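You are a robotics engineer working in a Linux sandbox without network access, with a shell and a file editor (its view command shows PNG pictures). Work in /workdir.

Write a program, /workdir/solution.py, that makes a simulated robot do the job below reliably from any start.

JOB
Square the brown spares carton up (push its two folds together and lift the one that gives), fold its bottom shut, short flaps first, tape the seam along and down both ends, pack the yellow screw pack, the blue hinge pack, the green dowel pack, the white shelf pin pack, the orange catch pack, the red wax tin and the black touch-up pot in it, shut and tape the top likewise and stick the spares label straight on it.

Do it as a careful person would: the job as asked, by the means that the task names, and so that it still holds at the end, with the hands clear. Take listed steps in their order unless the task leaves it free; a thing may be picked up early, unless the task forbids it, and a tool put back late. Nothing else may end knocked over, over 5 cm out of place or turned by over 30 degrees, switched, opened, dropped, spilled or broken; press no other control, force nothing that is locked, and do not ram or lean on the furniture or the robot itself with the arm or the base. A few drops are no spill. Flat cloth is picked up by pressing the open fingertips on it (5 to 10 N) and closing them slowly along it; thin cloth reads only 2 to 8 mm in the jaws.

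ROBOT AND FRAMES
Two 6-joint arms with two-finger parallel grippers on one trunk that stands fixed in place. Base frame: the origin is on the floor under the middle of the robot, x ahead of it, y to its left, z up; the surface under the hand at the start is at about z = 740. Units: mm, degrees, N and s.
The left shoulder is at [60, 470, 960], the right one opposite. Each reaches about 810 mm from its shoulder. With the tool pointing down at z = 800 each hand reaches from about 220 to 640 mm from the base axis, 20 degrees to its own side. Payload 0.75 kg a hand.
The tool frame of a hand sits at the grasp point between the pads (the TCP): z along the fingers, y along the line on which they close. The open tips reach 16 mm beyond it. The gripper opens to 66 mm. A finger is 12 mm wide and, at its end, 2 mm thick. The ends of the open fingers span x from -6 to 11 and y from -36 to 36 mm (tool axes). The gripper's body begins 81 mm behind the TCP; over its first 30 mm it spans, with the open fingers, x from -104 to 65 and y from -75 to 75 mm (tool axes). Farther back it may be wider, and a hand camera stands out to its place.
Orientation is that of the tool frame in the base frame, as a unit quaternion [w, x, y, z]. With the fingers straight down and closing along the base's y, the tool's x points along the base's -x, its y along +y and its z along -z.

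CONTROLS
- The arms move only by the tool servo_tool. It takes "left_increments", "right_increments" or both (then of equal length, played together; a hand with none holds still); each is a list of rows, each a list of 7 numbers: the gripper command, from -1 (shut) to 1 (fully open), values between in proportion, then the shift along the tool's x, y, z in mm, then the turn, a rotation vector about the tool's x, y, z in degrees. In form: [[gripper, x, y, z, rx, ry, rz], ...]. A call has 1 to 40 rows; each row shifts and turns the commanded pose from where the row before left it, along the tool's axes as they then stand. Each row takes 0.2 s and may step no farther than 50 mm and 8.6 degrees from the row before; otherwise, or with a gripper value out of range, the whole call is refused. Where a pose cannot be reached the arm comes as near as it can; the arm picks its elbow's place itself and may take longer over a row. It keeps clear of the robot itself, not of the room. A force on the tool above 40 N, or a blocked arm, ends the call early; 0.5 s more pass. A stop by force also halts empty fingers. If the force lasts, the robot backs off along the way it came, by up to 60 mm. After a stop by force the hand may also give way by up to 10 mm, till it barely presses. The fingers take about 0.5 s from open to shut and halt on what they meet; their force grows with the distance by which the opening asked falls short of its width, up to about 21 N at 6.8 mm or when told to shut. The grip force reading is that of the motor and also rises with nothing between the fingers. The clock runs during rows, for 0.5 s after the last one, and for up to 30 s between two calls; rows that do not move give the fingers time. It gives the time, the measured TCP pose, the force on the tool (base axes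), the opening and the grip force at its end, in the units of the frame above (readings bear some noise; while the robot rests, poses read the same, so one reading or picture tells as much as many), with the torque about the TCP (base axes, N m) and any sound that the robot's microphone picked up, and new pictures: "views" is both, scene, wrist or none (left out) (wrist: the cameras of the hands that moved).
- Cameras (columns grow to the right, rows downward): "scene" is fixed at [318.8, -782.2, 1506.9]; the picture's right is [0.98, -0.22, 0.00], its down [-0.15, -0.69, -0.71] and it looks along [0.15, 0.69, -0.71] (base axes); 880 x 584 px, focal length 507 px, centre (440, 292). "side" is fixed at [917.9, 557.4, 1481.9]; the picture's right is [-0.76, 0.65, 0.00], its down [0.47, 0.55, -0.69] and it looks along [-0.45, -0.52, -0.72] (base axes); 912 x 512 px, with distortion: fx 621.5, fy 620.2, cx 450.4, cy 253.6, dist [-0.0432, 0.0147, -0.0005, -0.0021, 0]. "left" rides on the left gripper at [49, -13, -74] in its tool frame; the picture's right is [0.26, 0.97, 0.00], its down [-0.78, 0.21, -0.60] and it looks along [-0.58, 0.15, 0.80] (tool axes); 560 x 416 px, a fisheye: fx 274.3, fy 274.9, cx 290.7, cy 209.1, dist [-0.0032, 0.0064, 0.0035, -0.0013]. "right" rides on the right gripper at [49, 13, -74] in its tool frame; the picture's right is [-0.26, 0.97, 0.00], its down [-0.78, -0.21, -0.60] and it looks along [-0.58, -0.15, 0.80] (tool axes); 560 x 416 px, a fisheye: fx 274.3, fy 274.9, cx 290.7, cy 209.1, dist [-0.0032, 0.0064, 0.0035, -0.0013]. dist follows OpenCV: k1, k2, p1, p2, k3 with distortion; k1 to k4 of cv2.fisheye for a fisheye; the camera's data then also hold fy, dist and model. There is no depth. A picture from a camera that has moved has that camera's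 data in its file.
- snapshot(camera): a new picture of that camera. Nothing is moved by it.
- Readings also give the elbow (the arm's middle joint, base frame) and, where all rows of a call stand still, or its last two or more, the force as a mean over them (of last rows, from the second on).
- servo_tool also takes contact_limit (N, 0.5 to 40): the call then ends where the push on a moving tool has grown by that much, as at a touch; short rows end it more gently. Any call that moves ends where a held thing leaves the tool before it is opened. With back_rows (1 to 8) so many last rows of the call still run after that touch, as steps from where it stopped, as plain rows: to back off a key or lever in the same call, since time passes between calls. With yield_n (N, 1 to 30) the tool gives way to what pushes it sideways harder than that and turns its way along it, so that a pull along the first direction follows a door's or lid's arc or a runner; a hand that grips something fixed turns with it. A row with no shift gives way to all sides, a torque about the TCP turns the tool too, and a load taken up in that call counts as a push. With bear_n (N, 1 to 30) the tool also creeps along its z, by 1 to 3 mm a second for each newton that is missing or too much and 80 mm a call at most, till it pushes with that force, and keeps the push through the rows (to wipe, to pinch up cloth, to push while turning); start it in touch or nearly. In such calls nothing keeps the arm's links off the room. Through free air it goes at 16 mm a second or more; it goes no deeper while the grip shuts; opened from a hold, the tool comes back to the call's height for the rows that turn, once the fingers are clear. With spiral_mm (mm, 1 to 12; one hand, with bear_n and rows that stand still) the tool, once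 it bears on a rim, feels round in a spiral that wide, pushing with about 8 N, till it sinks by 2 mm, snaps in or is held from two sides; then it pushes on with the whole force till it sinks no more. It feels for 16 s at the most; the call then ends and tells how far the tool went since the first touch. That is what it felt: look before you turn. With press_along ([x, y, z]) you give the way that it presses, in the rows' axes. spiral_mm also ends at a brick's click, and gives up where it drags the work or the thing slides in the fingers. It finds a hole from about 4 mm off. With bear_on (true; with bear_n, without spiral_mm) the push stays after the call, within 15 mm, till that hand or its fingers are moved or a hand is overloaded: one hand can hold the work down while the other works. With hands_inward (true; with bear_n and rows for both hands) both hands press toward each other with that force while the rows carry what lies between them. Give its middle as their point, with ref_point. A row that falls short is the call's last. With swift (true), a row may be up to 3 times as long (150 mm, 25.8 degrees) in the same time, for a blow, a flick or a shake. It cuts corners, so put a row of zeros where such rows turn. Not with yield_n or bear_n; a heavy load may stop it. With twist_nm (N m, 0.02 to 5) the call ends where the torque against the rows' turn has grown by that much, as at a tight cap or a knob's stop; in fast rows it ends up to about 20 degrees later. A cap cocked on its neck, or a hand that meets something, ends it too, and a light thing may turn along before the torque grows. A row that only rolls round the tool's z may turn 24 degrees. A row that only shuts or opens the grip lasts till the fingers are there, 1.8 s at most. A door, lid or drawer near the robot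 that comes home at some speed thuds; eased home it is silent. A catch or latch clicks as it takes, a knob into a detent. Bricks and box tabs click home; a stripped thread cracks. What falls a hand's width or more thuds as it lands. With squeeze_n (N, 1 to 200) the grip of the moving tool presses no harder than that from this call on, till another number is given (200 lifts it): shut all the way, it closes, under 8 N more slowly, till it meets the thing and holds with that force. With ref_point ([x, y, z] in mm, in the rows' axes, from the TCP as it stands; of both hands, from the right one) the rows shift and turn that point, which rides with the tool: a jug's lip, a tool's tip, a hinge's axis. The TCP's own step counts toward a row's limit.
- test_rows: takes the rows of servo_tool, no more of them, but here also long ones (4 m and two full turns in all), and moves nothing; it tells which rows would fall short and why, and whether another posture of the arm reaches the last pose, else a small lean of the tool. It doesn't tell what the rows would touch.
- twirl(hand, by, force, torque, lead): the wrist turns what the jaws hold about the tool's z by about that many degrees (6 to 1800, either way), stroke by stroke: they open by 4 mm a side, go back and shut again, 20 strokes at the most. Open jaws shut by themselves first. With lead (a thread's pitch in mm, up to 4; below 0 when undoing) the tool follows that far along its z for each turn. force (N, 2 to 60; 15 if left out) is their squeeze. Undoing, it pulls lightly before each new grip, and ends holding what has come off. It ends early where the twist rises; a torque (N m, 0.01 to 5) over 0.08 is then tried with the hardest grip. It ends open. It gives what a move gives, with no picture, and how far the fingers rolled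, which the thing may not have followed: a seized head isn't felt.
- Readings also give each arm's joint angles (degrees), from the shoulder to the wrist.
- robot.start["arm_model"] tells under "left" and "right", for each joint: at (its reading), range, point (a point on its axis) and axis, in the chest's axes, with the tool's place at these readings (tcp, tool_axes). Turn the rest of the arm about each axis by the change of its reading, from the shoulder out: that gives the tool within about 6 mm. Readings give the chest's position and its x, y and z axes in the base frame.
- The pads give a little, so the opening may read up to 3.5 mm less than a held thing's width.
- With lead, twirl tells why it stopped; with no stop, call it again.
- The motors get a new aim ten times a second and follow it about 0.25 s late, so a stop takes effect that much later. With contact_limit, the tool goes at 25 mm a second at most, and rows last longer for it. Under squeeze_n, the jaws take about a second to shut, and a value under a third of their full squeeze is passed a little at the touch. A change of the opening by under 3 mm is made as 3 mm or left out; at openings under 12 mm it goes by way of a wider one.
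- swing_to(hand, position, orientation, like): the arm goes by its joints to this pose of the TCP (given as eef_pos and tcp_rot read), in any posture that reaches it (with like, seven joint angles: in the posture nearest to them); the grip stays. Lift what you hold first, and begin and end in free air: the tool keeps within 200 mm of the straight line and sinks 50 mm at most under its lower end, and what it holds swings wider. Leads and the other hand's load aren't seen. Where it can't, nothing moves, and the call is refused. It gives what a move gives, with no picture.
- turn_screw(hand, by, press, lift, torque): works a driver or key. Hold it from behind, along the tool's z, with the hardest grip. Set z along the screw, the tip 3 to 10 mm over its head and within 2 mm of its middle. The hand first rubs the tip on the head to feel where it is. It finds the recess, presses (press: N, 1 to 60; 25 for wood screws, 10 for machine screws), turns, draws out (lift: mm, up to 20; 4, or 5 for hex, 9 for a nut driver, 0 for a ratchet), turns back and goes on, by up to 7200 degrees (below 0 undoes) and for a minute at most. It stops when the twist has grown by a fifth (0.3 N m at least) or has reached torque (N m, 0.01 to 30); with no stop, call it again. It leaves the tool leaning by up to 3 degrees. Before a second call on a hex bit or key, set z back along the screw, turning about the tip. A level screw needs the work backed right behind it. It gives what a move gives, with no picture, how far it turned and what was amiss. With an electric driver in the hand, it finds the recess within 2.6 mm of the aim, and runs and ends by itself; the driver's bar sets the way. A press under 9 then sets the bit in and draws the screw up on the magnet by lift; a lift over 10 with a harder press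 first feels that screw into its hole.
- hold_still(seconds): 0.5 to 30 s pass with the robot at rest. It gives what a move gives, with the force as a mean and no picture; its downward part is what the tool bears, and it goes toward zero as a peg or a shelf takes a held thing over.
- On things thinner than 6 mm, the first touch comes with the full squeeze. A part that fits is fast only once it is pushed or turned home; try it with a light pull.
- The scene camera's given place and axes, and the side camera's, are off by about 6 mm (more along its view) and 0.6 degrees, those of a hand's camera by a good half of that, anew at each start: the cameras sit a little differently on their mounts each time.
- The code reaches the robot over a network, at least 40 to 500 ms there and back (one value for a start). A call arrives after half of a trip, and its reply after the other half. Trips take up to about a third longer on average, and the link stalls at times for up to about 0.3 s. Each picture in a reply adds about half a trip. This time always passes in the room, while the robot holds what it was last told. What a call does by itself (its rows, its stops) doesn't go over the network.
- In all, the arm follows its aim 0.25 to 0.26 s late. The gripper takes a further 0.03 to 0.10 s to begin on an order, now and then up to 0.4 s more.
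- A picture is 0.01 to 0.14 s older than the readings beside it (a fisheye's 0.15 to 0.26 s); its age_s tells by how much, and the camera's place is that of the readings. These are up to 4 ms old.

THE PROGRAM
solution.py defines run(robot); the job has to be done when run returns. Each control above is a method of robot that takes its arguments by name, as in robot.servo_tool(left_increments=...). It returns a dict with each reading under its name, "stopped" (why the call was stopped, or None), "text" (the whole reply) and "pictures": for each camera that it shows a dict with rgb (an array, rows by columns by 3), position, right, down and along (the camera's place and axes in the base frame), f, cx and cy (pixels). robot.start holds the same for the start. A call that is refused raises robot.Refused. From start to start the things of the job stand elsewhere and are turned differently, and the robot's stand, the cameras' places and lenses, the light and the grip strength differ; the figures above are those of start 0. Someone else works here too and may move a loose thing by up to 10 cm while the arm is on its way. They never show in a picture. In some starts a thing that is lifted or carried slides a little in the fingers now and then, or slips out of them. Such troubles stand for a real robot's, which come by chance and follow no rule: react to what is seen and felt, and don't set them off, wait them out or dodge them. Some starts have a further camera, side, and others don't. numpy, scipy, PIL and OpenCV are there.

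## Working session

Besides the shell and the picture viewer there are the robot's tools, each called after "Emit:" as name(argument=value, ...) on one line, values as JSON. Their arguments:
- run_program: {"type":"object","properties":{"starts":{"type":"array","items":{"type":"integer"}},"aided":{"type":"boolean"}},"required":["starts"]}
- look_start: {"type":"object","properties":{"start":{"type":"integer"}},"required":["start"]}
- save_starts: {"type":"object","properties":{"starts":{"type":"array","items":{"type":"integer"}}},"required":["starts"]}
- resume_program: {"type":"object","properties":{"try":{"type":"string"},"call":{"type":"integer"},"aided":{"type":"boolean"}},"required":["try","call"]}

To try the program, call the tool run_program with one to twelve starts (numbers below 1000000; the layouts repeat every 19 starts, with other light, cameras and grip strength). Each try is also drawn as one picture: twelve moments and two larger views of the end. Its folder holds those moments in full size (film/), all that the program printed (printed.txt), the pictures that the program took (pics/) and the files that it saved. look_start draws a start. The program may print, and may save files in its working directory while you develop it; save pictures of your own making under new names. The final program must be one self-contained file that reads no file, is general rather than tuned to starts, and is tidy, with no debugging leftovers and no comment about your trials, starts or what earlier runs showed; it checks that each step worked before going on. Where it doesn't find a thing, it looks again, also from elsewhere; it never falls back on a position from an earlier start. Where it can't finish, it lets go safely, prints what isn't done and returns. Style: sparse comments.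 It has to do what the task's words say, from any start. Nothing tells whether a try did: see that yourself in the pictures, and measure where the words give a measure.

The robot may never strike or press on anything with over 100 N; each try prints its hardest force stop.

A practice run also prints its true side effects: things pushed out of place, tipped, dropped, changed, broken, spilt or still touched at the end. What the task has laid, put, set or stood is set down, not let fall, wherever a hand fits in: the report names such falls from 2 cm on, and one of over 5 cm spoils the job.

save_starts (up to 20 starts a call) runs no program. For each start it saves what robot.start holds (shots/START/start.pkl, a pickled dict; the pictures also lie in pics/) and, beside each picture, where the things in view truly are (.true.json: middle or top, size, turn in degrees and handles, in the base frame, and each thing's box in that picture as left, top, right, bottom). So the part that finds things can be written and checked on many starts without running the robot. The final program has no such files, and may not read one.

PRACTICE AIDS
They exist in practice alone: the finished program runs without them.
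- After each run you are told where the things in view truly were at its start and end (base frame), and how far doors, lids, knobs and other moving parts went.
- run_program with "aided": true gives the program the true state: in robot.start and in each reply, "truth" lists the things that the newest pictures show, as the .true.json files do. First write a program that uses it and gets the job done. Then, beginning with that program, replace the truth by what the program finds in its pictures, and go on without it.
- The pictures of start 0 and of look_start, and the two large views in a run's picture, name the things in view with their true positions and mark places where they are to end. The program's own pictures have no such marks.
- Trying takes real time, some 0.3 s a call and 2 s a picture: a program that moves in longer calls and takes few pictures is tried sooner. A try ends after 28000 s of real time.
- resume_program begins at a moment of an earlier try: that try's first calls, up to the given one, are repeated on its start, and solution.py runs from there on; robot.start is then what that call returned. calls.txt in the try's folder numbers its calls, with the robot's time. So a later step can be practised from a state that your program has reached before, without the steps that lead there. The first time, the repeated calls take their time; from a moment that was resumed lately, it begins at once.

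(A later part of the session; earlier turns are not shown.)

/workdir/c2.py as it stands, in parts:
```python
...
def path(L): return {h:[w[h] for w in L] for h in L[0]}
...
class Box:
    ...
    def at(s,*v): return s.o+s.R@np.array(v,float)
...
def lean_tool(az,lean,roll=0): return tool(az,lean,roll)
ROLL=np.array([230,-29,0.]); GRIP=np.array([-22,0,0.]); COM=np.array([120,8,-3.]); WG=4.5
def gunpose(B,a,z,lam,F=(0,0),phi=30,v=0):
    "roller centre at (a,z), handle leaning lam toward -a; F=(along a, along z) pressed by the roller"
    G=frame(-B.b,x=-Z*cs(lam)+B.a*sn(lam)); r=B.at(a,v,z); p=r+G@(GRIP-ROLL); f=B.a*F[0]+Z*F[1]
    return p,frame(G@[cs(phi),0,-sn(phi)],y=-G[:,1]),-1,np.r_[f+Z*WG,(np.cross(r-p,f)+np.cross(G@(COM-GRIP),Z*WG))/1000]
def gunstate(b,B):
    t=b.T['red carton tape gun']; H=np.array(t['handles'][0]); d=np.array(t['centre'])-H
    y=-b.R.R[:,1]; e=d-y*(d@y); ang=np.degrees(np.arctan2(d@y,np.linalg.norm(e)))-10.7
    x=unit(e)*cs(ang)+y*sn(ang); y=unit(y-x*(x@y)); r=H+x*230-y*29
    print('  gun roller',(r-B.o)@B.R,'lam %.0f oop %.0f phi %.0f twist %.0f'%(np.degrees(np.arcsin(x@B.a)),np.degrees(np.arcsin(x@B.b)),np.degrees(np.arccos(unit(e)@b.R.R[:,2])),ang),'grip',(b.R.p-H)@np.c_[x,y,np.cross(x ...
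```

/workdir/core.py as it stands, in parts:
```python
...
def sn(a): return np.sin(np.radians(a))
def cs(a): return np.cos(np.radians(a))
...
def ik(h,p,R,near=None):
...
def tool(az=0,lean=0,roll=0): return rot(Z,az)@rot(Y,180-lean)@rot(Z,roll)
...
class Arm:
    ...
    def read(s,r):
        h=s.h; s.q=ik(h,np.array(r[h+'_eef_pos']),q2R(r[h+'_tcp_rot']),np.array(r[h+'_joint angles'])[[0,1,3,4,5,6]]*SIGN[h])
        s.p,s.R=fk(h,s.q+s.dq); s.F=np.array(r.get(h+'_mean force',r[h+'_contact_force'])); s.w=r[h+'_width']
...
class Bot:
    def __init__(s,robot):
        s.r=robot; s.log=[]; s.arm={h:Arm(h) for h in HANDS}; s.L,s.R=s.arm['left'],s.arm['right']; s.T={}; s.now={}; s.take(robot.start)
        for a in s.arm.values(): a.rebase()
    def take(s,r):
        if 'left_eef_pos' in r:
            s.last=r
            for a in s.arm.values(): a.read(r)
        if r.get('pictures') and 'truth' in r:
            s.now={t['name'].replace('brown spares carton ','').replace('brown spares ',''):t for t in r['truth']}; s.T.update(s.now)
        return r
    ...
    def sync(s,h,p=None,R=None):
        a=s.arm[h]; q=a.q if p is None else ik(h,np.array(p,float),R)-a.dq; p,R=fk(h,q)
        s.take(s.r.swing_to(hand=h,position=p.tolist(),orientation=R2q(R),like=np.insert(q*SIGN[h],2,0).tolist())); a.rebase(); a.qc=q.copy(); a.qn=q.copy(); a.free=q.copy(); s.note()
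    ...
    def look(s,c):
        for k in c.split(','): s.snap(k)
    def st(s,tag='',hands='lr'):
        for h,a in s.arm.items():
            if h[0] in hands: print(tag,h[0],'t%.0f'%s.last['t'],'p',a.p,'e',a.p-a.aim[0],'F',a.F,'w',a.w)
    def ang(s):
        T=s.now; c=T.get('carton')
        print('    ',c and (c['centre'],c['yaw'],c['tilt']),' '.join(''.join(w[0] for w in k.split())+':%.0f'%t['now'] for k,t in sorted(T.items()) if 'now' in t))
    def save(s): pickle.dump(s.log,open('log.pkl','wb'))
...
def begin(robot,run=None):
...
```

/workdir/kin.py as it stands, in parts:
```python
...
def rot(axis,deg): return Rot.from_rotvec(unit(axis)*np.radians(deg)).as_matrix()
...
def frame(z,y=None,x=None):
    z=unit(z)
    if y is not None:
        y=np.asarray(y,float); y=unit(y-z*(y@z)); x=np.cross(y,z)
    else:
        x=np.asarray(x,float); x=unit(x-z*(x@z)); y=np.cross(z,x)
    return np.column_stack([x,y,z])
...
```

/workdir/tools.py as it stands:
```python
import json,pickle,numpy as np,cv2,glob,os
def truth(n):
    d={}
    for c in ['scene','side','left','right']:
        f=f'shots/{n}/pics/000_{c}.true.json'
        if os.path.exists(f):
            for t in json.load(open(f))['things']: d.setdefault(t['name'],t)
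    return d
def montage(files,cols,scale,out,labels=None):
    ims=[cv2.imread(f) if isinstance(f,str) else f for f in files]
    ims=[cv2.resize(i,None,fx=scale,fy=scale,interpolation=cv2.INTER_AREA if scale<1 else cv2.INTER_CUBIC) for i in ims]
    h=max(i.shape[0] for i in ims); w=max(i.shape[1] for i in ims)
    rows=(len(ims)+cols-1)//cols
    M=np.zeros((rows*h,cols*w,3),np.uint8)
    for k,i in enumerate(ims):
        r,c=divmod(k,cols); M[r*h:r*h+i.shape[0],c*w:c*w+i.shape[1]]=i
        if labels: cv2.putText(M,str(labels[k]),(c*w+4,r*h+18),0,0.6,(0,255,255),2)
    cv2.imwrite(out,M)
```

View /workdir/v/a.png

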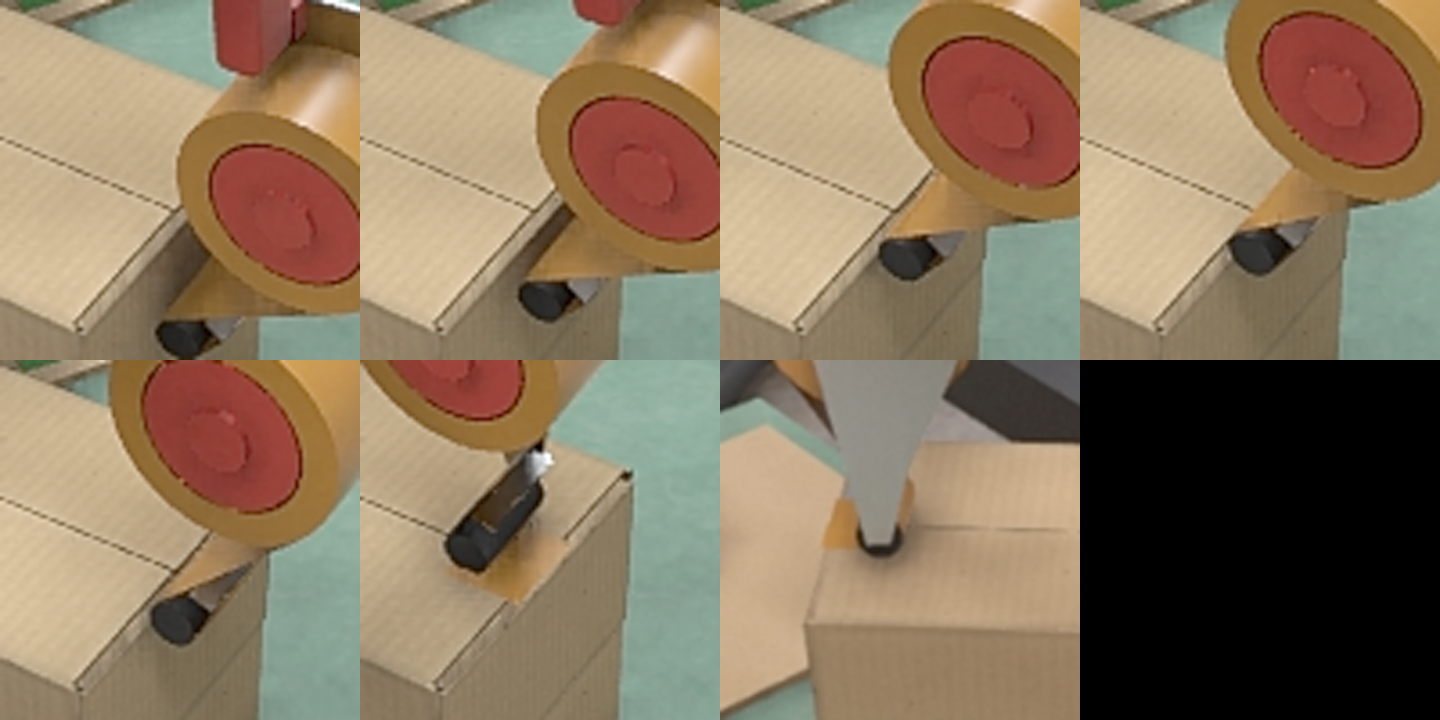

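```bash
cd /workdir; cat > solution.py <<'E'
import sys; sys.path.insert(0,'/workdir')
from core import *
from c2 import *
def run(robot):
    b=begin(robot,'034')
    B=Box([377,-99,926.5],-44)
    RL=tool(-44,35)
    def Ld(v,z,F=0,a=-70): return (B.at(a,v,z)-RL@[0,0,16],RL,1,-Z*F)
    def go(*a,views='scene',step=6,**k):
        r=b.go(right=gunpose(B,*a,**k),step=step,turn=3,hold=2,views=views); gunstate(b,B)
        ex=[k for k in r if k not in robot.start]; print(ex,[r[k] for k in ex if k!='text' and 'force' not in k],b.last['right_ft_torque'])
    go(40,14,15,(0,-8))
    go(10,14,10,(0,-8))
    print(b.last['text'][:1500])
    b.go(left=[Ld(0,3),Ld(0,60)],hold=2,views='scene'); b.ang()
    b.go(left=[Ld(60,100,a=-150),Ld(200,120,a=-250)],hold=2,views='scene'); b.ang()
    go(-40,14,10,(0,-8)); go(-100,14,20,(0,-8)); b.ang(); b.look('side')
    print(list(b.now))
    b.save()
E
```

```text
(no output)
```

Emit:
resume_program(try="runs/034_start0", call=167, aided=true)

```text
start 0: the program ran to its end; ended at 440 s after 7 calls; force stops 0; side effects: sp gun is still touched; picture: runs/035_start0/film.png
truly, at the start (base frame, mm): brown spares carton middle [405.0, 20.0, 742.0], turned -95.0 degrees; yellow screw pack middle [386.0, 237.0, 766.0], turned -67.0 degrees; brown spares carton inside top [361.0, 23.0, 828.0], turned -95.0 degrees; blue hinge pack middle [354.0, 331.0, 762.0], turned -74.0 degrees; green dowel pack middle [462.0, 262.0, 769.0], turned -76.0 degrees; white shelf pin pack middle [430.0, 357.0, 764.0], turned -65.0 degrees; orange catch pack middle [538.0, 287.0, 763.0], turned -69.0 degrees; red wax tin middle [511.0, 384.0, 761.0], turned -71.0 degrees; black touch-up pot middle [612.0, 317.0, 769.0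], turned -71.0 degrees; spares label middle [436.0, -502.0, 824.0], turned -90.0 degrees; brown spares carton back bottom flap middle [297.0, -141.0, 752.0], turned to 0.0 degrees (shut 90.0, open 0.0); brown spares carton back wall middle [390.0, -150.0, 752.0], turned to 178.0 degrees (shut 90.0, open 0.0); brown spares carton front bottom flap middle [312.0, 28.0, 742.0], turned to 0.0 degrees (shut 90.0, open 0.0); brown spares carton right bottom flap middle [297.0, -177.0, 745.0], turned to -0.0 degrees (shut 90.0, open 0.0); brown spares carton left bottom flap middle [319.0, 62.0, 749.0], turned to 0.0 degrees (shut 90.0, open 0.0); brown spares carton right wall middle [387.0, -185.0, 745.0], turned to 2.0 degrees (shut 90.0, open 0.0)
truly, at the end (base frame, mm): brown spares carton middle [317.0, -162.0, 876.0], turned -44.0 degrees; yellow screw pack middle [386.0, 238.0, 766.0], turned -68.0 degrees; brown spares carton inside top [377.0, -99.0, 921.0], turned -44.0 degrees; blue hinge pack middle [354.0, 331.0, 762.0], turned -75.0 degrees; green dowel pack middle [462.0, 262.0, 769.0], turned -77.0 degrees; white shelf pin pack middle [430.0, 357.0, 764.0], turned -66.0 degrees; orange catch pack middle [538.0, 287.0, 763.0], turned -70.0 degrees; red wax tin middle [511.0, 384.0, 761.0], turned -72.0 degrees; black touch-up pot middle [612.0, 317.0, 769.0], turned -72.0 degrees; spares label middle [436.0, -502.0, 824.0], turned -90.0 degrees; red carton tape gun middle [311.0, -34.0, 1090.0], turned -37.0 degrees; brown spares carton left bottom flap middle [321.0, -45.0, 923.0], turned to 90.0 degrees (shut 90.0, open 0.0); brown spares carton left wall middle [290.0, -15.0, 876.0], turned to 89.7 degrees (shut 90.0, open 0.0); brown spares carton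 back bottom flap middle [408.0, -68.0, 927.0], turned to 90.3 degrees (shut 90.0, open 0.0); brown spares carton front bottom flap middle [347.0, -131.0, 927.0], turned to 90.3 degrees (shut 90.0, open 0.0); brown spares carton back wall middle [438.0, -37.0, 876.0], turned to 90.3 degrees (shut 90.0, open 0.0)
truly, parts that move: brown spares carton back bottom flap turns from 90 (shut) to 0 (open) degrees: 0 at the start, 0 to 90.3 on the way, 90.3 at the end; brown spares carton back wall turns from 90 (shut) to 0 (open) degrees: 178 at the start, 90.3 to 178 on the way, 90.3 at the end; brown spares carton front bottom flap turns from 90 (shut) to 0 (open) degrees: 0 at the start, 0 to 90.3 on the way, 90.3 at the end; brown spares carton right bottom flap turns from 90 (shut) to 0 (open) degrees: -0 at the start, -0 to 90.1 on the way, 90.1 at the end; brown spares carton left bottom flap turns from 90 (shut) to 0 (open) degrees: 0 at the start, 0 to 90.1 on the way, 90 at the end; brown spares carton right wall turns from 90 (shut) to 0 (open) degrees: 2 at the start, 2 to 2 on the way, 2 at the end; brown spares carton left wall turns from 90 (shut) to 0 (open) degrees: 89.7 at the start, 89.7 to 89.7 on the way, 89.7 at the end
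  gun roller [65.4  6.8 20.6] lam 21 oop 4 phi 26 twist 5 grip [-20.    1.8  -9.6] w 22.9 F [ 0.8 -3.3 -4.6] []
['left_mean force', 'right_mean force', "right joints allow a turn about the tool's z of", 'heard'] [[170.0, -180.0], 'rip'] [-0.19, -0.06, -0.05]
  gun roller [45.2 10.7 21. ] lam 17 oop 4 phi 26 twist 6 grip [-20.1   2.6  -9.5] w 22.7 F [ 1.2 -7.  -0.4] []
['left_mean force', 'right_mean force', "right joints allow a turn about the tool's z of", 'heard'] [[160.0, -180.0], 'rip'] [-0.7, -0.41, 0.03]
t: 424.3
left_eef_pos: [316.8, -46.1, 946.1]
left_tcp_rot: [0.272, 0.337, 0.892, -0.127]
left_contact_force: [-1.4, 2.9, 28.7]
left_mean force: [-2.28, 2.18, 27.88]
left_ft_torque: [0.17, -0.06, 0.05]
left_width: 65.6
left_grip_force: 0.1
left_joint angles: [67.8, 25.7, 0.0, 82.7, -19.4, 40.3, 37.7]
left_elbow: [128.8, 300.0, 1203.9]
right_eef_pos: [376.8, -104.5, 1191.1]
right_tcp_rot: [0.25, -0.37, 0.894, 0.04]
right_contact_force: [-2.8, -5.0, 0.4]
right_mean force: [-4.01, -5.88, -0.4]
right_ft_torque: [-0.7, -0.41, 0.03]
right_width: 22.7
right_grip_force: 21.2
right_joint angles: [53.4, 11.4, 0.0, 54.4, -10.5, 86.8, 6.4]
right_elbow: [130.1, -374.9, 1242.0]
right joints allow a turn about the tool's z of: [160.0, -180.0]
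chest position: [-0.4, 0.1, 960.1]
chest axes: [[1.0, 0.0, 0.0004], [0.0, 1.0, -0.0001], [-0.0004, 0.0001, 1.0]]
heard: rip
     ([317.0, -162.0, 876.0], -44.0, 90) bbf:90 bw:90 fbf:90 lbf:90 lw:90
     ([317.0, -162.0, 876.0], -44.0, 90) bbf:90 fbf:90 lbf:90 lw:90 rbf:90
  gun roller [-6.6 12.5 20.5] lam 16 oop 5 phi 26 twist 6 grip [-21.2   2.1  -8.1] w 22.7 F [  4.7 -11.1  -3.5] []
['left_mean force', 'right_mean force', "right joints allow a turn about the tool's z of", 'heard'] [[160.0, -180.0], 'rip, rip'] [-0.33, -0.28, 0.15]
  gun roller [-74.1   9.1  20.9] lam 26 oop 3 phi 27 twist 6 grip [-21.1   2.   -7.3] w 22.7 F [-1.1  2.5  6.5] []
['left_mean force', 'right_mean force', "right joints allow a turn about the tool's z of", 'heard'] [[160.0, -190.0], 'rip, rip, rip'] [-0.58, -0.27, -0.08]
     ([317.0, -162.0, 876.0], -44.0, 90) bbf:90 bw:90 fbf:90 lbf:90 lw:90
['carton', 'yellow screw pack', 'inside', 'blue hinge pack', 'green dowel pack', 'white shelf pin pack', 'orange catch pack', 'red wax tin', 'black touch-up pot', 'spares label', 'red carton tape gun', 'left bottom flap', 'left wall', 'back bottom flap', 'front bottom flap', 'back wall']
```

```bash
cd /workdir; cat > sh.py <<'E'
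import sys
from tools import *
# sh.py run cols scale  n_cam:x0,y0,x1,y1 ...
d=glob.glob('runs/'+sys.argv[1]+'*')[0]+'/pics/'; cols=int(sys.argv[2]); W=int(sys.argv[3]); ims=[]; lab=[]
for a in sys.argv[4:]:
    cam,idx,box=(a.split(':')+['',''])[:3]; fs=sorted(f for f in glob.glob(d+'*_'+cam+'.png') if not os.path.basename(f).startswith('000'))
    for i in (map(int,idx.split(',')) if idx else range(len(fs))):
        im=cv2.imread(fs[i])
        if box: x0,y0,x1,y1=map(int,box.split(',')); im=im[y0:y1,x0:x1]
        s=W/im.shape[1]; ims.append((255*(cv2.resize(im,None,fx=s,fy=s,interpolation=cv2.INTER_CUBIC if s>1 else cv2.INTER_AREA)/255.)**0.75).astype(np.uint8)); lab.append(os.path.basename(fs[i])[:-4])
montage(ims,cols,1,'v/a.png',lab)
E
python sh.py 035 3 440 scene:1,-1:310,170,500,340 side:-1:330,10,560,220
```

```text
(no output)
```

View /workdir/v/a.png

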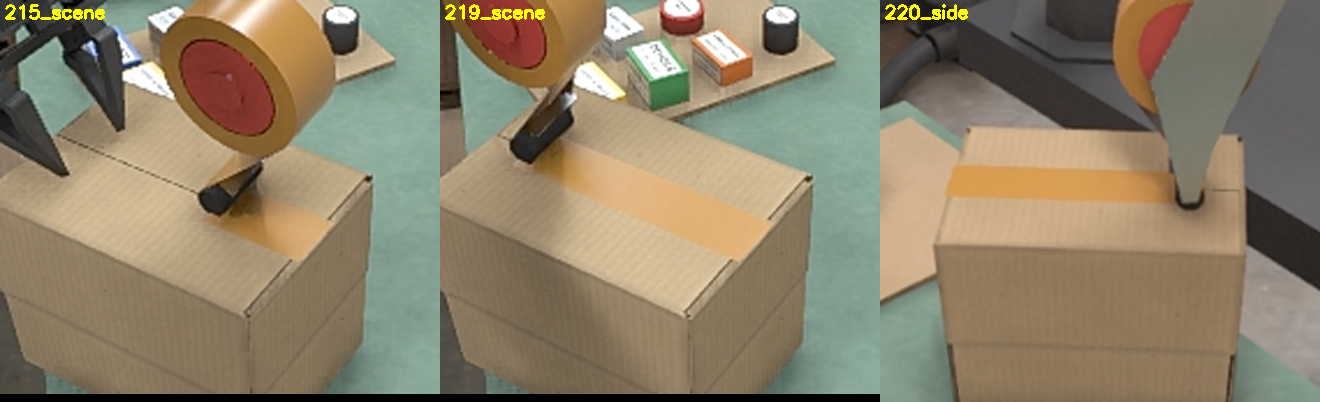

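```bash
cd /workdir; cat runs/034_start0/calls.txt | tail -17 | tr '\n' ';'; python - <<'E'
import re
s=open('core.py').read()
s=s.replace("            s.last=r\n","            s.last=r\n            if r.get('heard'): s.heard.append(r['heard'])\n").replace("s.r=robot; s.log=[]","s.r=robot; s.heard=[]; s.log=[]")
open('core.py','w').write(s)
s=open('c2.py').read()
s=s.replace("[k for k in b.now if 'tape' in k and 'gun' not in k])","b.heard); b.heard=[]")
open('c2.py','w').write(s)
E
cat > solution.py <<'E'
import sys; sys.path.insert(0,'/workdir')
from core import *
from c2 import *
def run(robot):
    b=begin(robot,'034')
    B=Box([377,-99,926.5],-44)
    def go(*a,views='scene',step=4,**k): b.go(right=gunpose(B,*a,**k),step=step,turn=3,hold=2,views=views); gunstate(b,B)
    go(150,-70,0); go(130,-70,-2,(-1,0)); go(120,-58,-4,(-2,0)); go(110,-46,-6,(-2.5,0)); go(100,-34,-8,(-3,0)); go(90,-22,-10,(-3.5,0)); go(90,-5,-10,(-3.5,0))
    b.ang(); b.save()
E
```

```text
151 382.3 s snapshot;152 385.6 s servo_tool;153 388.9 s servo_tool;154 391.8 s servo_tool;155 393.4 s servo_tool;156 394.7 s servo_tool;157 396.1 s servo_tool;158 397.4 s servo_tool;159 397.7 s snapshot;160 398.3 s snapshot;161 400.4 s servo_tool;162 403.2 s servo_tool;163 406.3 s servo_tool;164 409.3 s servo_tool;165 413.6 s servo_tool;166 419.5 s servo_tool;167 420.2 s snapshot;
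```

Emit:
resume_program(try="runs/034_start0", call=154, aided=true)

```text
start 0: the program ran to its end; ended at 408 s after 7 calls; force stops 0; side effects: sp gun is still touched; sp carton back bottom is still touched; sp carton front bottom is still touched; picture: runs/036_start0/film.png
truly, at the start (base frame, mm): brown spares carton middle [405.0, 20.0, 742.0], turned -95.0 degrees; yellow screw pack middle [386.0, 237.0, 766.0], turned -67.0 degrees; brown spares carton inside top [361.0, 23.0, 828.0], turned -95.0 degrees; blue hinge pack middle [354.0, 331.0, 762.0], turned -74.0 degrees; green dowel pack middle [462.0, 262.0, 769.0], turned -76.0 degrees; white shelf pin pack middle [430.0, 357.0, 764.0], turned -65.0 degrees; orange catch pack middle [538.0, 287.0, 763.0], turned -69.0 degrees; red wax tin middle [511.0, 384.0, 761.0], turned -71.0 degrees; black touch-up pot middle [612.0, 317.0, 769.0], turned -71.0 degrees; spares label middle [436.0, -502.0, 824.0], turned -90.0 degrees; brown spares carton back bottom flap middle [297.0, -141.0, 752.0], turned to 0.0 degrees (shut 90.0, open 0.0); brown spares carton back wall middle [390.0, -150.0, 752.0], turned to 178.0 degrees (shut 90.0, open 0.0); brown spares carton front bottom flap middle [312.0, 28.0, 742.0], turned to 0.0 degrees (shut 90.0, open 0.0); brown spares carton right bottom flap middle [297.0, -177.0, 745.0], turned to -0.0 degrees (shut 90.0, open 0.0); brown spares carton left bottom flap middle [319.0, 62.0, 749.0], turned to 0.0 degrees (shut 90.0, open 0.0); brown spares carton right wall middle [387.0, -185.0, 745.0], turned to 2.0 degrees (shut 90.0, open 0.0)
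truly, at the end (base frame, mm): brown spares carton middle [317.0, -162.0, 876.0], turned -44.0 degrees; yellow screw pack middle [386.0, 238.0, 766.0], turned -68.0 degrees; brown spares carton inside top [377.0, -99.0, 921.0], turned -44.0 degrees; blue hinge pack middle [354.0, 331.0, 762.0], turned -75.0 degrees; green dowel pack middle [462.0, 262.0, 769.0], turned -77.0 degrees; white shelf pin pack middle [430.0, 357.0, 764.0], turned -66.0 degrees; orange catch pack middle [538.0, 287.0, 763.0], turned -70.0 degrees; red wax tin middle [511.0, 384.0, 761.0], turned -72.0 degrees; black touch-up pot middle [612.0, 317.0, 769.0], turned -72.0 degrees; spares label middle [436.0, -502.0, 824.0], turned -90.0 degrees; brown spares carton left bottom flap middle [321.0, -45.0, 923.0], turned to 90.0 degrees (shut 90.0, open 0.0); brown spares carton left wall middle [290.0, -15.0, 876.0], turned to 89.7 degrees (shut 90.0, open 0.0); brown spares carton front bottom flap middle [347.0, -131.0, 927.0], turned to 90.3 degrees (shut 90.0, open 0.0); brown spares carton back bottom flap middle [408.0, -68.0, 927.0], turned to 90.3 degrees (shut 90.0, open 0.0); red carton tape gun middle [506.0, -233.0, 1052.0], turned 42.0 degrees; brown spares carton back wall middle [438.0, -37.0, 876.0], turned to 90.3 degrees (shut 90.0, open 0.0)
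truly, parts that move: brown spares carton back bottom flap turns from 90 (shut) to 0 (open) degrees: 0 at the start, 0 to 90.3 on the way, 90.3 at the end; brown spares carton back wall turns from 90 (shut) to 0 (open) degrees: 178 at the start, 90.3 to 178 on the way, 90.3 at the end; brown spares carton front bottom flap turns from 90 (shut) to 0 (open) degrees: 0 at the start, 0 to 90.3 on the way, 90.3 at the end; brown spares carton right bottom flap turns from 90 (shut) to 0 (open) degrees: -0 at the start, -0 to -0 on the way, -0 at the end; brown spares carton left bottom flap turns from 90 (shut) to 0 (open) degrees: 0 at the start, 0 to 90 on the way, 90 at the end; brown spares carton right wall turns from 90 (shut) to 0 (open) degrees: 2 at the start, 2 to 2 on the way, 2 at the end; brown spares carton left wall turns from 90 (shut) to 0 (open) degrees: 89.7 at the start, 89.7 to 89.7 on the way, 89.7 at the end
  gun roller [147.3   0.8 -67.1] lam -0 oop 2 phi 28 twist -0 grip [-18.9   1.3  -9.9] w 21.8 F [ 5.3 15.   2.1] []
  gun roller [139.3   1.5 -67.7] lam -1 oop 3 phi 27 twist 1 grip [-19.1   1.3 -10.7] w 21.8 F [ 8.9 14.3  2.1] []
  gun roller [140.1   3.8 -55.4] lam 1 oop 4 phi 26 twist 4 grip [-19.5   2.2 -10.5] w 22.4 F [ -3.1 -12.  -12.1] []
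  gun roller [139.9   7.2 -47.2] lam 1 oop 5 phi 26 twist 6 grip [-20.6   2.9 -11.1] w 22.9 F [ -3.1 -12.5 -12.2] []
  gun roller [138.6   5.7 -36.6] lam -0 oop 4 phi 26 twist 6 grip [-20.3   2.2 -10.8] w 23.2 F [ -1.6 -12.6 -13.2] ['rip']
  gun roller [138.6   5.8 -26.6] lam -0 oop 4 phi 26 twist 8 grip [-20.6   1.9 -10.4] w 24.6 F [ -1.  -12.8 -14.1] ['rip']
  gun roller [139.5   3.7 -11. ] lam 0 oop 4 phi 26 twist 8 grip [-20.7   2.5 -10.6] w 25.0 F [ -1.3 -13.4 -15.4] ['rip']
     ([317.0, -162.0, 876.0], -44.0, 90) bbf:90 bw:90 fbf:90 lbf:90 lw:90
```

```bash
cd /workdir; python sh.py 036 4 330 scene:1,2,4,6:395,240,495,340
```

```text
(no output)
```

View /workdir/v/a.png

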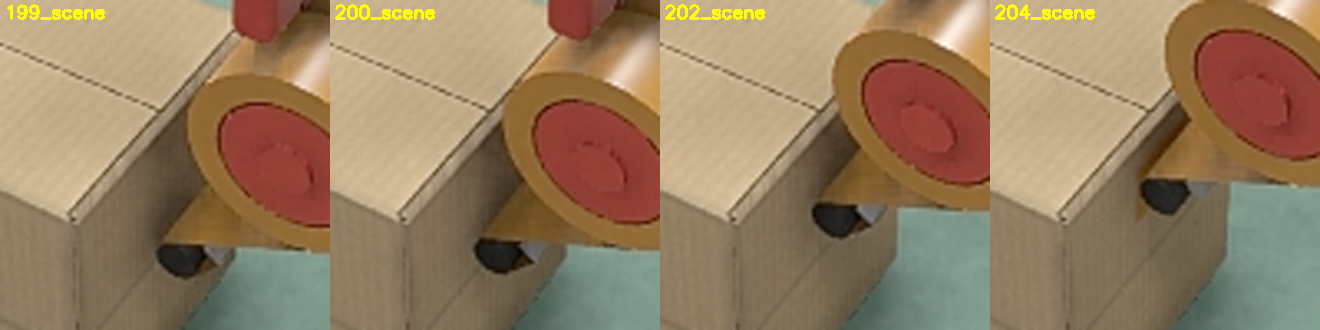

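```bash
cd /workdir; python - <<'E'
s=open('c2.py').read()
s=s.replace("""    return p,frame(G@[cs(phi),0,-sn(phi)],y=-G[:,1]),-1,np.r_[f+Z*WG,(np.cross(r-p,f)+np.cross(G@(COM-GRIP),Z*WG))/1000]""",
"""    M=(np.cross(r-p,f)+np.cross(G@(COM-GRIP),Z*WG))/1000; tw=9*np.tanh(M@G[:,2]/1.0)
    return p,rot(G[:,2],tw)@frame(G@[cs(phi),0,-sn(phi)],y=-G[:,1]),-1,np.r_[f+Z*WG,M]""").replace("GRIP=np.array([-22,0,0.])","GRIP=np.array([-20,0,-9.])").replace("ROLL=np.array([230,-29,0.])","ROLL=np.array([235,-31,0.])").replace("H+x*230-y*29","H+x*235-y*31")
open('c2.py','w').write(s)
E
cat > solution.py <<'E'
import sys; sys.path.insert(0,'/workdir')
from core import *
from c2 import *
def run(robot):
    b=begin(robot,'035')
    B=Box([377,-99,926.5],-44)
    def go(*a,views='scene',step=4,phi=50,**k): b.go(right=gunpose(B,*a,phi=phi,**k),step=step,turn=3,hold=2,views=views); gunstate(b,B)
    go(-75,14,22,(-1,-9),phi=27); go(-75,14,22,(-1,-9),phi=53)
    RL=tool(-80,45)
    def L(z,F=0): return (B.at(20,62,z)-RL@[0,0,16],RL,-1,-Z*F)
    b.go(left=[(B.at(-60,200,120),RL,-1),L(60)],hold=1); b.go(left=[L(3),L(3,12)],step=8,hold=2); b.st('','l')
    go(-115,14,35,(-2.5,-6)); go(-128,13,42,(-2,-5)); go(-135,5,45,(1.5,-4.5)); go(-136,-15,45,(4,-2.5)); b.look('side'); go(-136,-35,45,(4,-2.5)); go(-136,-55,45,(4,-2.5))
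    b.look('side,left'); b.ang(); b.save()
E
```

```text
(no output)
```

Emit:
resume_program(try="runs/035_start0", call=174, aided=true)

```text
start 0: the program crashed; ended at 440 s after 1 calls; force stops 0; side effects: sp gun is still touched; picture: runs/037_start0/film.png
truly, at the start (base frame, mm): brown spares carton middle [405.0, 20.0, 742.0], turned -95.0 degrees; yellow screw pack middle [386.0, 237.0, 766.0], turned -67.0 degrees; brown spares carton inside top [361.0, 23.0, 828.0], turned -95.0 degrees; blue hinge pack middle [354.0, 331.0, 762.0], turned -74.0 degrees; green dowel pack middle [462.0, 262.0, 769.0], turned -76.0 degrees; white shelf pin pack middle [430.0, 357.0, 764.0], turned -65.0 degrees; orange catch pack middle [538.0, 287.0, 763.0], turned -69.0 degrees; red wax tin middle [511.0, 384.0, 761.0], turned -71.0 degrees; black touch-up pot middle [612.0, 317.0, 769.0], turned -71.0 degrees; spares label middle [436.0, -502.0, 824.0], turned -90.0 degrees; brown spares carton back bottom flap middle [297.0, -141.0, 752.0], turned to 0.0 degrees (shut 90.0, open 0.0); brown spares carton back wall middle [390.0, -150.0, 752.0], turned to 178.0 degrees (shut 90.0, open 0.0); brown spares carton front bottom flap middle [312.0, 28.0, 742.0], turned to 0.0 degrees (shut 90.0, open 0.0); brown spares carton right bottom flap middle [297.0, -177.0, 745.0], turned to -0.0 degrees (shut 90.0, open 0.0); brown spares carton left bottom flap middle [319.0, 62.0, 749.0], turned to 0.0 degrees (shut 90.0, open 0.0); brown spares carton right wall middle [387.0, -185.0, 745.0], turned to 2.0 degrees (shut 90.0, open 0.0)
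truly, at the end (base frame, mm): brown spares carton middle [317.0, -162.0, 876.0], turned -44.0 degrees; yellow screw pack middle [386.0, 238.0, 766.0], turned -68.0 degrees; brown spares carton inside top [377.0, -99.0, 921.0], turned -44.0 degrees; blue hinge pack middle [354.0, 331.0, 762.0], turned -75.0 degrees; green dowel pack middle [462.0, 262.0, 769.0], turned -77.0 degrees; white shelf pin pack middle [430.0, 357.0, 764.0], turned -66.0 degrees; orange catch pack middle [538.0, 287.0, 763.0], turned -70.0 degrees; red wax tin middle [511.0, 384.0, 761.0], turned -72.0 degrees; black touch-up pot middle [612.0, 317.0, 769.0], turned -72.0 degrees; spares label middle [436.0, -502.0, 824.0], turned -90.0 degrees; red carton tape gun middle [311.0, -34.0, 1090.0], turned -37.0 degrees; brown spares carton left bottom flap middle [321.0, -45.0, 923.0], turned to 90.0 degrees (shut 90.0, open 0.0); brown spares carton left wall middle [290.0, -15.0, 876.0], turned to 89.7 degrees (shut 90.0, open 0.0); brown spares carton back bottom flap middle [408.0, -68.0, 927.0], turned to 90.3 degrees (shut 90.0, open 0.0); brown spares carton front bottom flap middle [347.0, -131.0, 927.0], turned to 90.3 degrees (shut 90.0, open 0.0); brown spares carton back wall middle [438.0, -37.0, 876.0], turned to 90.3 degrees (shut 90.0, open 0.0)
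truly, parts that move: brown spares carton back bottom flap turns from 90 (shut) to 0 (open) degrees: 0 at the start, 0 to 90.3 on the way, 90.3 at the end; brown spares carton back wall turns from 90 (shut) to 0 (open) degrees: 178 at the start, 90.3 to 178 on the way, 90.3 at the end; brown spares carton front bottom flap turns from 90 (shut) to 0 (open) degrees: 0 at the start, 0 to 90.3 on the way, 90.3 at the end; brown spares carton right bottom flap turns from 90 (shut) to 0 (open) degrees: -0 at the start, -0 to 90.1 on the way, 90.1 at the end; brown spares carton left bottom flap turns from 90 (shut) to 0 (open) degrees: 0 at the start, 0 to 90.1 on the way, 90 at the end; brown spares carton right wall turns from 90 (shut) to 0 (open) degrees: 2 at the start, 2 to 2 on the way, 2 at the end; brown spares carton left wall turns from 90 (shut) to 0 (open) degrees: 89.7 at the start, 89.7 to 89.7 on the way, 89.7 at the end
UNREACH right [ 281.3    6.  1188.5] [ 73.2  38.2 -35.1 -51.  148.1 -27.2]
Traceback (most recent call last):
  File "solution.py", line 8, in run
    go(-75,14,22,(-1,-9),phi=27); go(-75,14,22,(-1,-9),phi=53)
    ~~^^^^^^^^^^^^^^^^^^^^^^^^^^
  File "solution.py", line 7, in go
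    def go(*a,views='scene',step=4,phi=50,**k): b.go(right=gunpose(B,*a,phi=phi,**k),step=step,turn=3,hold=2,views=views); gunstate(b,B)
                                                ~~~~^^^^^^^^^^^^^^^^^^^^^^^^^^^^^^^^^^^^^^^^^^^^^^^^^^^^^^^^^^^^^^^^^^^^^
  File "/workdir/core.py", line 92, in go
    return s.send(rows,**kw)
           ~~~~~~^^^^^^^^^^^
  File "/workdir/core.py", line 98, in send
    r=s.take(s.r.servo_tool(**{h+'_increments':v[a:a+40] for h,v in rows.items()},**k))
             ~~~~~~~~~~~~~~^^^^^^^^^^^^^^^^^^^^^^^^^^^^^^^^^^^^^^^^^^^^^^^^^^^^^^^^^^^
Refused: row 2 steps farther than a row can; nothing moved
```

```bash
cd /workdir; sed -i 's/go(-75,14,22,(-1,-9),phi=27); go(-75,14,22,(-1,-9),phi=53)/go(-75,14,17,(-1,-9),phi=56)/' solution.py; python - <<'E'
from c2 import *
B=Box([377,-99,926.5],-44)
for a in ((-75,14,17,(-1,-9)),(-115,14,35,(-2.5,-6)),(-128,13,42,(-2,-5)),(-135,5,45,(1.5,-4.5)),(-136,-15,45,(4,-2.5)),(-136,-55,45,(4,-2.5))):
    p,R,_,F=gunpose(B,*a,phi=50); q=ik('right',p,R); print(p,q,F)
E
```

```text
[ 297.    -9.2 1193.4] [ 73.6   6.8  70.2 -33.   63.   25.8] [-0.7  0.7 -4.5  0.3  0.3 -0. ]
[ 213.6   71.3 1167.2] [ 89.6  25.6  49.8 -49.9  79.   28.4] [-1.8  1.7 -1.5  0.6  0.6 -0. ]
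[ 185.    98.9 1149.7] [ 94.   36.4  36.7 -55.8  86.1  23.6] [-1.4  1.4 -0.5  0.5  0.5 -0. ]
[ 172.2  111.3 1133.7] [ 96.4  44.3  28.1 -62.   90.4  17.4] [ 1.1 -1.   0.  -0.  -0.1  0. ]
[ 171.5  112.  1113.7] [ 97.   44.2  34.2 -65.7  89.5  18.6] [ 2.9 -2.8  2.  -0.6 -0.6  0. ]
[ 171.5  112.  1073.7] [ 97.   42.3  45.4 -66.1  85.7  27.1] [ 2.9 -2.8  2.  -0.6 -0.6  0. ]
```

Emit:
resume_program(try="runs/035_start0", call=174, aided=true)

```text
start 0: the program ran to its end; ended at 474 s after 12 calls; force stops 0; side effects: sp gun is still touched; sp carton back bottom is still touched; picture: runs/038_start0/film.png
truly, at the start (base frame, mm): brown spares carton middle [405.0, 20.0, 742.0], turned -95.0 degrees; yellow screw pack middle [386.0, 237.0, 766.0], turned -67.0 degrees; brown spares carton inside top [361.0, 23.0, 828.0], turned -95.0 degrees; blue hinge pack middle [354.0, 331.0, 762.0], turned -74.0 degrees; green dowel pack middle [462.0, 262.0, 769.0], turned -76.0 degrees; white shelf pin pack middle [430.0, 357.0, 764.0], turned -65.0 degrees; orange catch pack middle [538.0, 287.0, 763.0], turned -69.0 degrees; red wax tin middle [511.0, 384.0, 761.0], turned -71.0 degrees; black touch-up pot middle [612.0, 317.0, 769.0], turned -71.0 degrees; spares label middle [436.0, -502.0, 824.0], turned -90.0 degrees; brown spares carton back bottom flap middle [297.0, -141.0, 752.0], turned to 0.0 degrees (shut 90.0, open 0.0); brown spares carton back wall middle [390.0, -150.0, 752.0], turned to 178.0 degrees (shut 90.0, open 0.0); brown spares carton front bottom flap middle [312.0, 28.0, 742.0], turned to 0.0 degrees (shut 90.0, open 0.0); brown spares carton right bottom flap middle [297.0, -177.0, 745.0], turned to -0.0 degrees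 (shut 90.0, open 0.0); brown spares carton left bottom flap middle [319.0, 62.0, 749.0], turned to 0.0 degrees (shut 90.0, open 0.0); brown spares carton right wall middle [387.0, -185.0, 745.0], turned to 2.0 degrees (shut 90.0, open 0.0)
truly, at the end (base frame, mm): brown spares carton middle [317.0, -162.0, 876.0], turned -44.0 degrees; yellow screw pack middle [386.0, 238.0, 766.0], turned -68.0 degrees; brown spares carton inside top [377.0, -99.0, 921.0], turned -44.0 degrees; blue hinge pack middle [354.0, 331.0, 762.0], turned -75.0 degrees; green dowel pack middle [462.0, 262.0, 769.0], turned -77.0 degrees; white shelf pin pack middle [430.0, 357.0, 764.0], turned -66.0 degrees; orange catch pack middle [538.0, 287.0, 763.0], turned -70.0 degrees; red wax tin middle [511.0, 384.0, 761.0], turned -72.0 degrees; black touch-up pot middle [612.0, 317.0, 769.0], turned -72.0 degrees; spares label middle [436.0, -502.0, 824.0], turned -90.0 degrees; brown spares carton back bottom flap middle [408.0, -68.0, 927.0], turned to 90.3 degrees (shut 90.0, open 0.0); brown spares carton back wall middle [438.0, -37.0, 876.0], turned to 90.3 degrees (shut 90.0, open 0.0); brown spares carton right bottom flap middle [434.0, -154.0, 923.0], turned to 90.0 degrees (shut 90.0, open 0.0); brown spares carton front bottom flap middle [347.0, -131.0, 927.0], turned to 90.2 degrees (shut 90.0, open 0.0); brown spares carton left bottom flap middle [321.0, -45.0, 923.0], turned to 90.0 degrees (shut 90.0, open 0.0); red carton tape gun middle [236.0, 37.0, 1007.0], turned -50.0 degrees
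truly, parts that move: brown spares carton back bottom flap turns from 90 (shut) to 0 (open) degrees: 0 at the start, 0 to 90.3 on the way, 90.3 at the end; brown spares carton back wall turns from 90 (shut) to 0 (open) degrees: 178 at the start, 90.3 to 178 on the way, 90.3 at the end; brown spares carton front bottom flap turns from 90 (shut) to 0 (open) degrees: 0 at the start, 0 to 90.3 on the way, 90.2 at the end; brown spares carton right bottom flap turns from 90 (shut) to 0 (open) degrees: -0 at the start, -0 to 90 on the way, 90 at the end; brown spares carton left bottom flap turns from 90 (shut) to 0 (open) degrees: 0 at the start, 0 to 90 on the way, 90 at the end; brown spares carton right wall turns from 90 (shut) to 0 (open) degrees: 2 at the start, 2 to 2 on the way, 2 at the end; brown spares carton left wall turns from 90 (shut) to 0 (open) degrees: 89.7 at the start, 89.7 to 89.7 on the way, 89.7 at the end
  gun roller [-82.1  17.8  14.4] lam 16 oop 3 phi 53 twist 4 grip [-18.1  -0.4  -3. ] w 23.0 F [-3.6  7.7  8.8] ['rip']
 l t451 p [434.9 -58.1 947.5] e [ 2.4 -0.9  6.7] F [ 3.3 -2.8 17.4] w 0.0
  gun roller [-177.2   -4.5  -13.7] lam 23 oop -1 phi 51 twist -3 grip [-19.3  -2.   -3.3] w 22.1 F [ 7.1 -6.8 -7.8] ['rip']
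  gun roller [-178.5   -2.4  -16.9] lam 32 oop -1 phi 51 twist -3 grip [-20.2  -1.1  -3.2] w 22.1 F [ 16.1 -14.4 -13.1] []
  gun roller [-141.8   -1.2   -8.8] lam 41 oop -3 phi 51 twist -3 grip [-19.9  -1.2  -2.6] w 22.1 F [ 16.4 -13.9 -12. ] []
  gun roller [-135.6   -9.   -27.7] lam 42 oop -5 phi 54 twist -9 grip [-20.9  -1.4  -2.7] w 24.2 F [-17.2  14.1   1.8] ['snap']
  gun roller [-136.3   -7.7  -28.5] lam 43 oop -4 phi 55 twist -9 grip [-19.9  -0.3  -2.8] w 24.0 F [-14.3  10.3   5.5] ['rip, snap']
  gun roller [-136.2  -11.7  -56.2] lam 42 oop -5 phi 54 twist -8 grip [-20.7  -0.7  -2.8] w 23.8 F [-8.1  5.2  0.2] []
     ([317.0, -162.0, 876.0], -44.0, 90) bbf:90 bw:90 fbf:90 lbf:90 rbf:90
```

```bash
cd /workdir; python sh.py 038 4 330 scene:1,2,3,4,6:250,170,410,330 side:0,1:440,0,640,200 left:0:80,0,496,416
```

```text
(no output)
```

View /workdir/v/a.png

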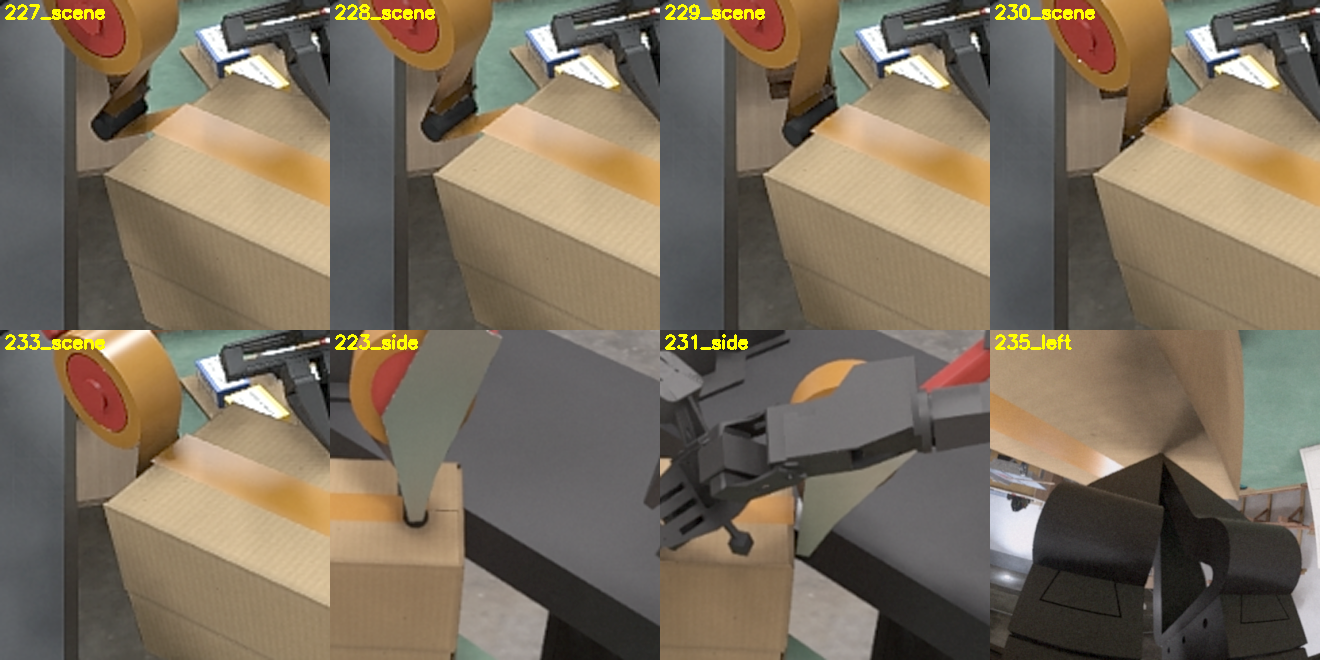

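```bash
cd /workdir; tail -1 runs/038_start0/calls.txt; cat > solution.py <<'E'
import sys; sys.path.insert(0,'/workdir')
from core import *
from c2 import *
def run(robot):
    b=begin(robot,'038')
    B=Box([377,-99,926.5],-44)
    def go(*a,views='scene',step=8,phi=50,**k): b.go(right=gunpose(B,*a,phi=phi,**k),step=step,turn=3,hold=2,views=views); gunstate(b,B)
    go(-160,-55,42); go(-165,0,25); go(-160,60,0); go(100,60,0,v=-150,step=15)
    RL=tool(-80,45)
    def L(z,F=0): return (B.at(20,62,z)-RL@[0,0,16],RL,-1,-Z*F)
    b.go(left=[L(3),L(80)],hold=1)
    b.sync('left',B.at(-215,0,20),tool(-44,55,180)); b.go(left=(None,None,1),hold=3,views='wrist')
    b.save()
E
```

```text
186 473.8 s snapshot
```

Emit:
resume_program(try="runs/038_start0", call=186, aided=true)

```text
start 0: the program ran to its end; ended at 499 s after 7 calls; force stops 0; side effects: sp gun is still touched; picture: runs/039_start0/film.png
truly, at the start (base frame, mm): brown spares carton middle [405.0, 20.0, 742.0], turned -95.0 degrees; yellow screw pack middle [386.0, 237.0, 766.0], turned -67.0 degrees; brown spares carton inside top [361.0, 23.0, 828.0], turned -95.0 degrees; blue hinge pack middle [354.0, 331.0, 762.0], turned -74.0 degrees; green dowel pack middle [462.0, 262.0, 769.0], turned -76.0 degrees; white shelf pin pack middle [430.0, 357.0, 764.0], turned -65.0 degrees; orange catch pack middle [538.0, 287.0, 763.0], turned -69.0 degrees; red wax tin middle [511.0, 384.0, 761.0], turned -71.0 degrees; black touch-up pot middle [612.0, 317.0, 769.0], turned -71.0 degrees; spares label middle [436.0, -502.0, 824.0], turned -90.0 degrees; brown spares carton back bottom flap middle [297.0, -141.0, 752.0], turned to 0.0 degrees (shut 90.0, open 0.0); brown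 spares carton back wall middle [390.0, -150.0, 752.0], turned to 178.0 degrees (shut 90.0, open 0.0); brown spares carton front bottom flap middle [312.0, 28.0, 742.0], turned to 0.0 degrees (shut 90.0, open 0.0); brown spares carton right bottom flap middle [297.0, -177.0, 745.0], turned to -0.0 degrees (shut 90.0, open 0.0); brown spares carton left bottom flap middle [319.0, 62.0, 749.0], turned to 0.0 degrees (shut 90.0, open 0.0); brown spares carton right wall middle [387.0, -185.0, 745.0], turned to 2.0 degrees (shut 90.0, open 0.0)
truly, at the end (base frame, mm): brown spares carton middle [317.0, -162.0, 876.0], turned -44.0 degrees; yellow screw pack middle [386.0, 238.0, 766.0], turned -68.0 degrees; brown spares carton inside top [377.0, -99.0, 921.0], turned -44.0 degrees; blue hinge pack middle [354.0, 331.0, 762.0], turned -75.0 degrees; green dowel pack middle [462.0, 262.0, 769.0], turned -77.0 degrees; white shelf pin pack middle [430.0, 357.0, 764.0], turned -66.0 degrees; orange catch pack middle [538.0, 287.0, 763.0], turned -70.0 degrees; red wax tin middle [511.0, 384.0, 761.0], turned -72.0 degrees; black touch-up pot middle [612.0, 317.0, 769.0], turned -72.0 degrees; spares label middle [436.0, -502.0, 824.0], turned -90.0 degrees; brown spares carton left wall middle [290.0, -15.0, 876.0], turned to 89.7 degrees (shut 90.0, open 0.0); brown spares carton left bottom flap middle [321.0, -45.0, 923.0], turned to 90.0 degrees (shut 90.0, open 0.0); red carton tape gun middle [380.0, -300.0, 1127.0], turned 65.0 degrees; brown spares carton left top flap middle [290.0, -15.0, 787.0], turned to 0.0 degrees (shut 90.0, open 0.0); brown spares carton front bottom flap middle [347.0, -131.0, 927.0], turned to 90.2 degrees (shut 90.0, open 0.0); brown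 spares carton back bottom flap middle [408.0, -68.0, 927.0], turned to 90.3 degrees (shut 90.0, open 0.0)
truly, parts that move: brown spares carton back bottom flap turns from 90 (shut) to 0 (open) degrees: 0 at the start, 0 to 90.3 on the way, 90.3 at the end; brown spares carton back wall turns from 90 (shut) to 0 (open) degrees: 178 at the start, 90.3 to 178 on the way, 90.3 at the end; brown spares carton front bottom flap turns from 90 (shut) to 0 (open) degrees: 0 at the start, 0 to 90.3 on the way, 90.2 at the end; brown spares carton right bottom flap turns from 90 (shut) to 0 (open) degrees: -0 at the start, -0 to 90 on the way, 90 at the end; brown spares carton left bottom flap turns from 90 (shut) to 0 (open) degrees: 0 at the start, 0 to 90 on the way, 90 at the end; brown spares carton right wall turns from 90 (shut) to 0 (open) degrees: 2 at the start, 2 to 2 on the way, 2 at the end; brown spares carton left wall turns from 90 (shut) to 0 (open) degrees: 89.7 at the start, 89.7 to 89.7 on the way, 89.7 at the end; brown spares carton left top flap turns from 90 (shut) to 0 (open) degrees: 0 at the start, 0 to 0 on the way, 0 at the end
  gun roller [-179.8   -8.4  -61.9] lam 37 oop -4 phi 54 twist -8 grip [-20.5  -0.3  -2.6] w 23.8 F [ 14.7 -12.2  -8.7] []
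  gun roller [-191.6   -7.4   -6.6] lam 19 oop -3 phi 54 twist -8 grip [-20.9  -1.6  -3.3] w 23.8 F [-12.4  12.2   1.3] []
  gun roller [-171.8   17.5   58.2] lam -2 oop 3 phi 47 twist -2 grip [-21.6  -0.6  -6. ] w 22.1 F [-7.4 14.8  6.9] []
  gun roller [  90.7 -133.5   60.6] lam -1 oop 3 phi 47 twist -2 grip [-21.4   2.5  -7.5] w 22.1 F [2.2 7.7 2.9] []
```

```bash
cd /workdir; python sh.py 039 2 560 left:-1 scene:-1:250,170,500,356
```

```text
(no output)
```

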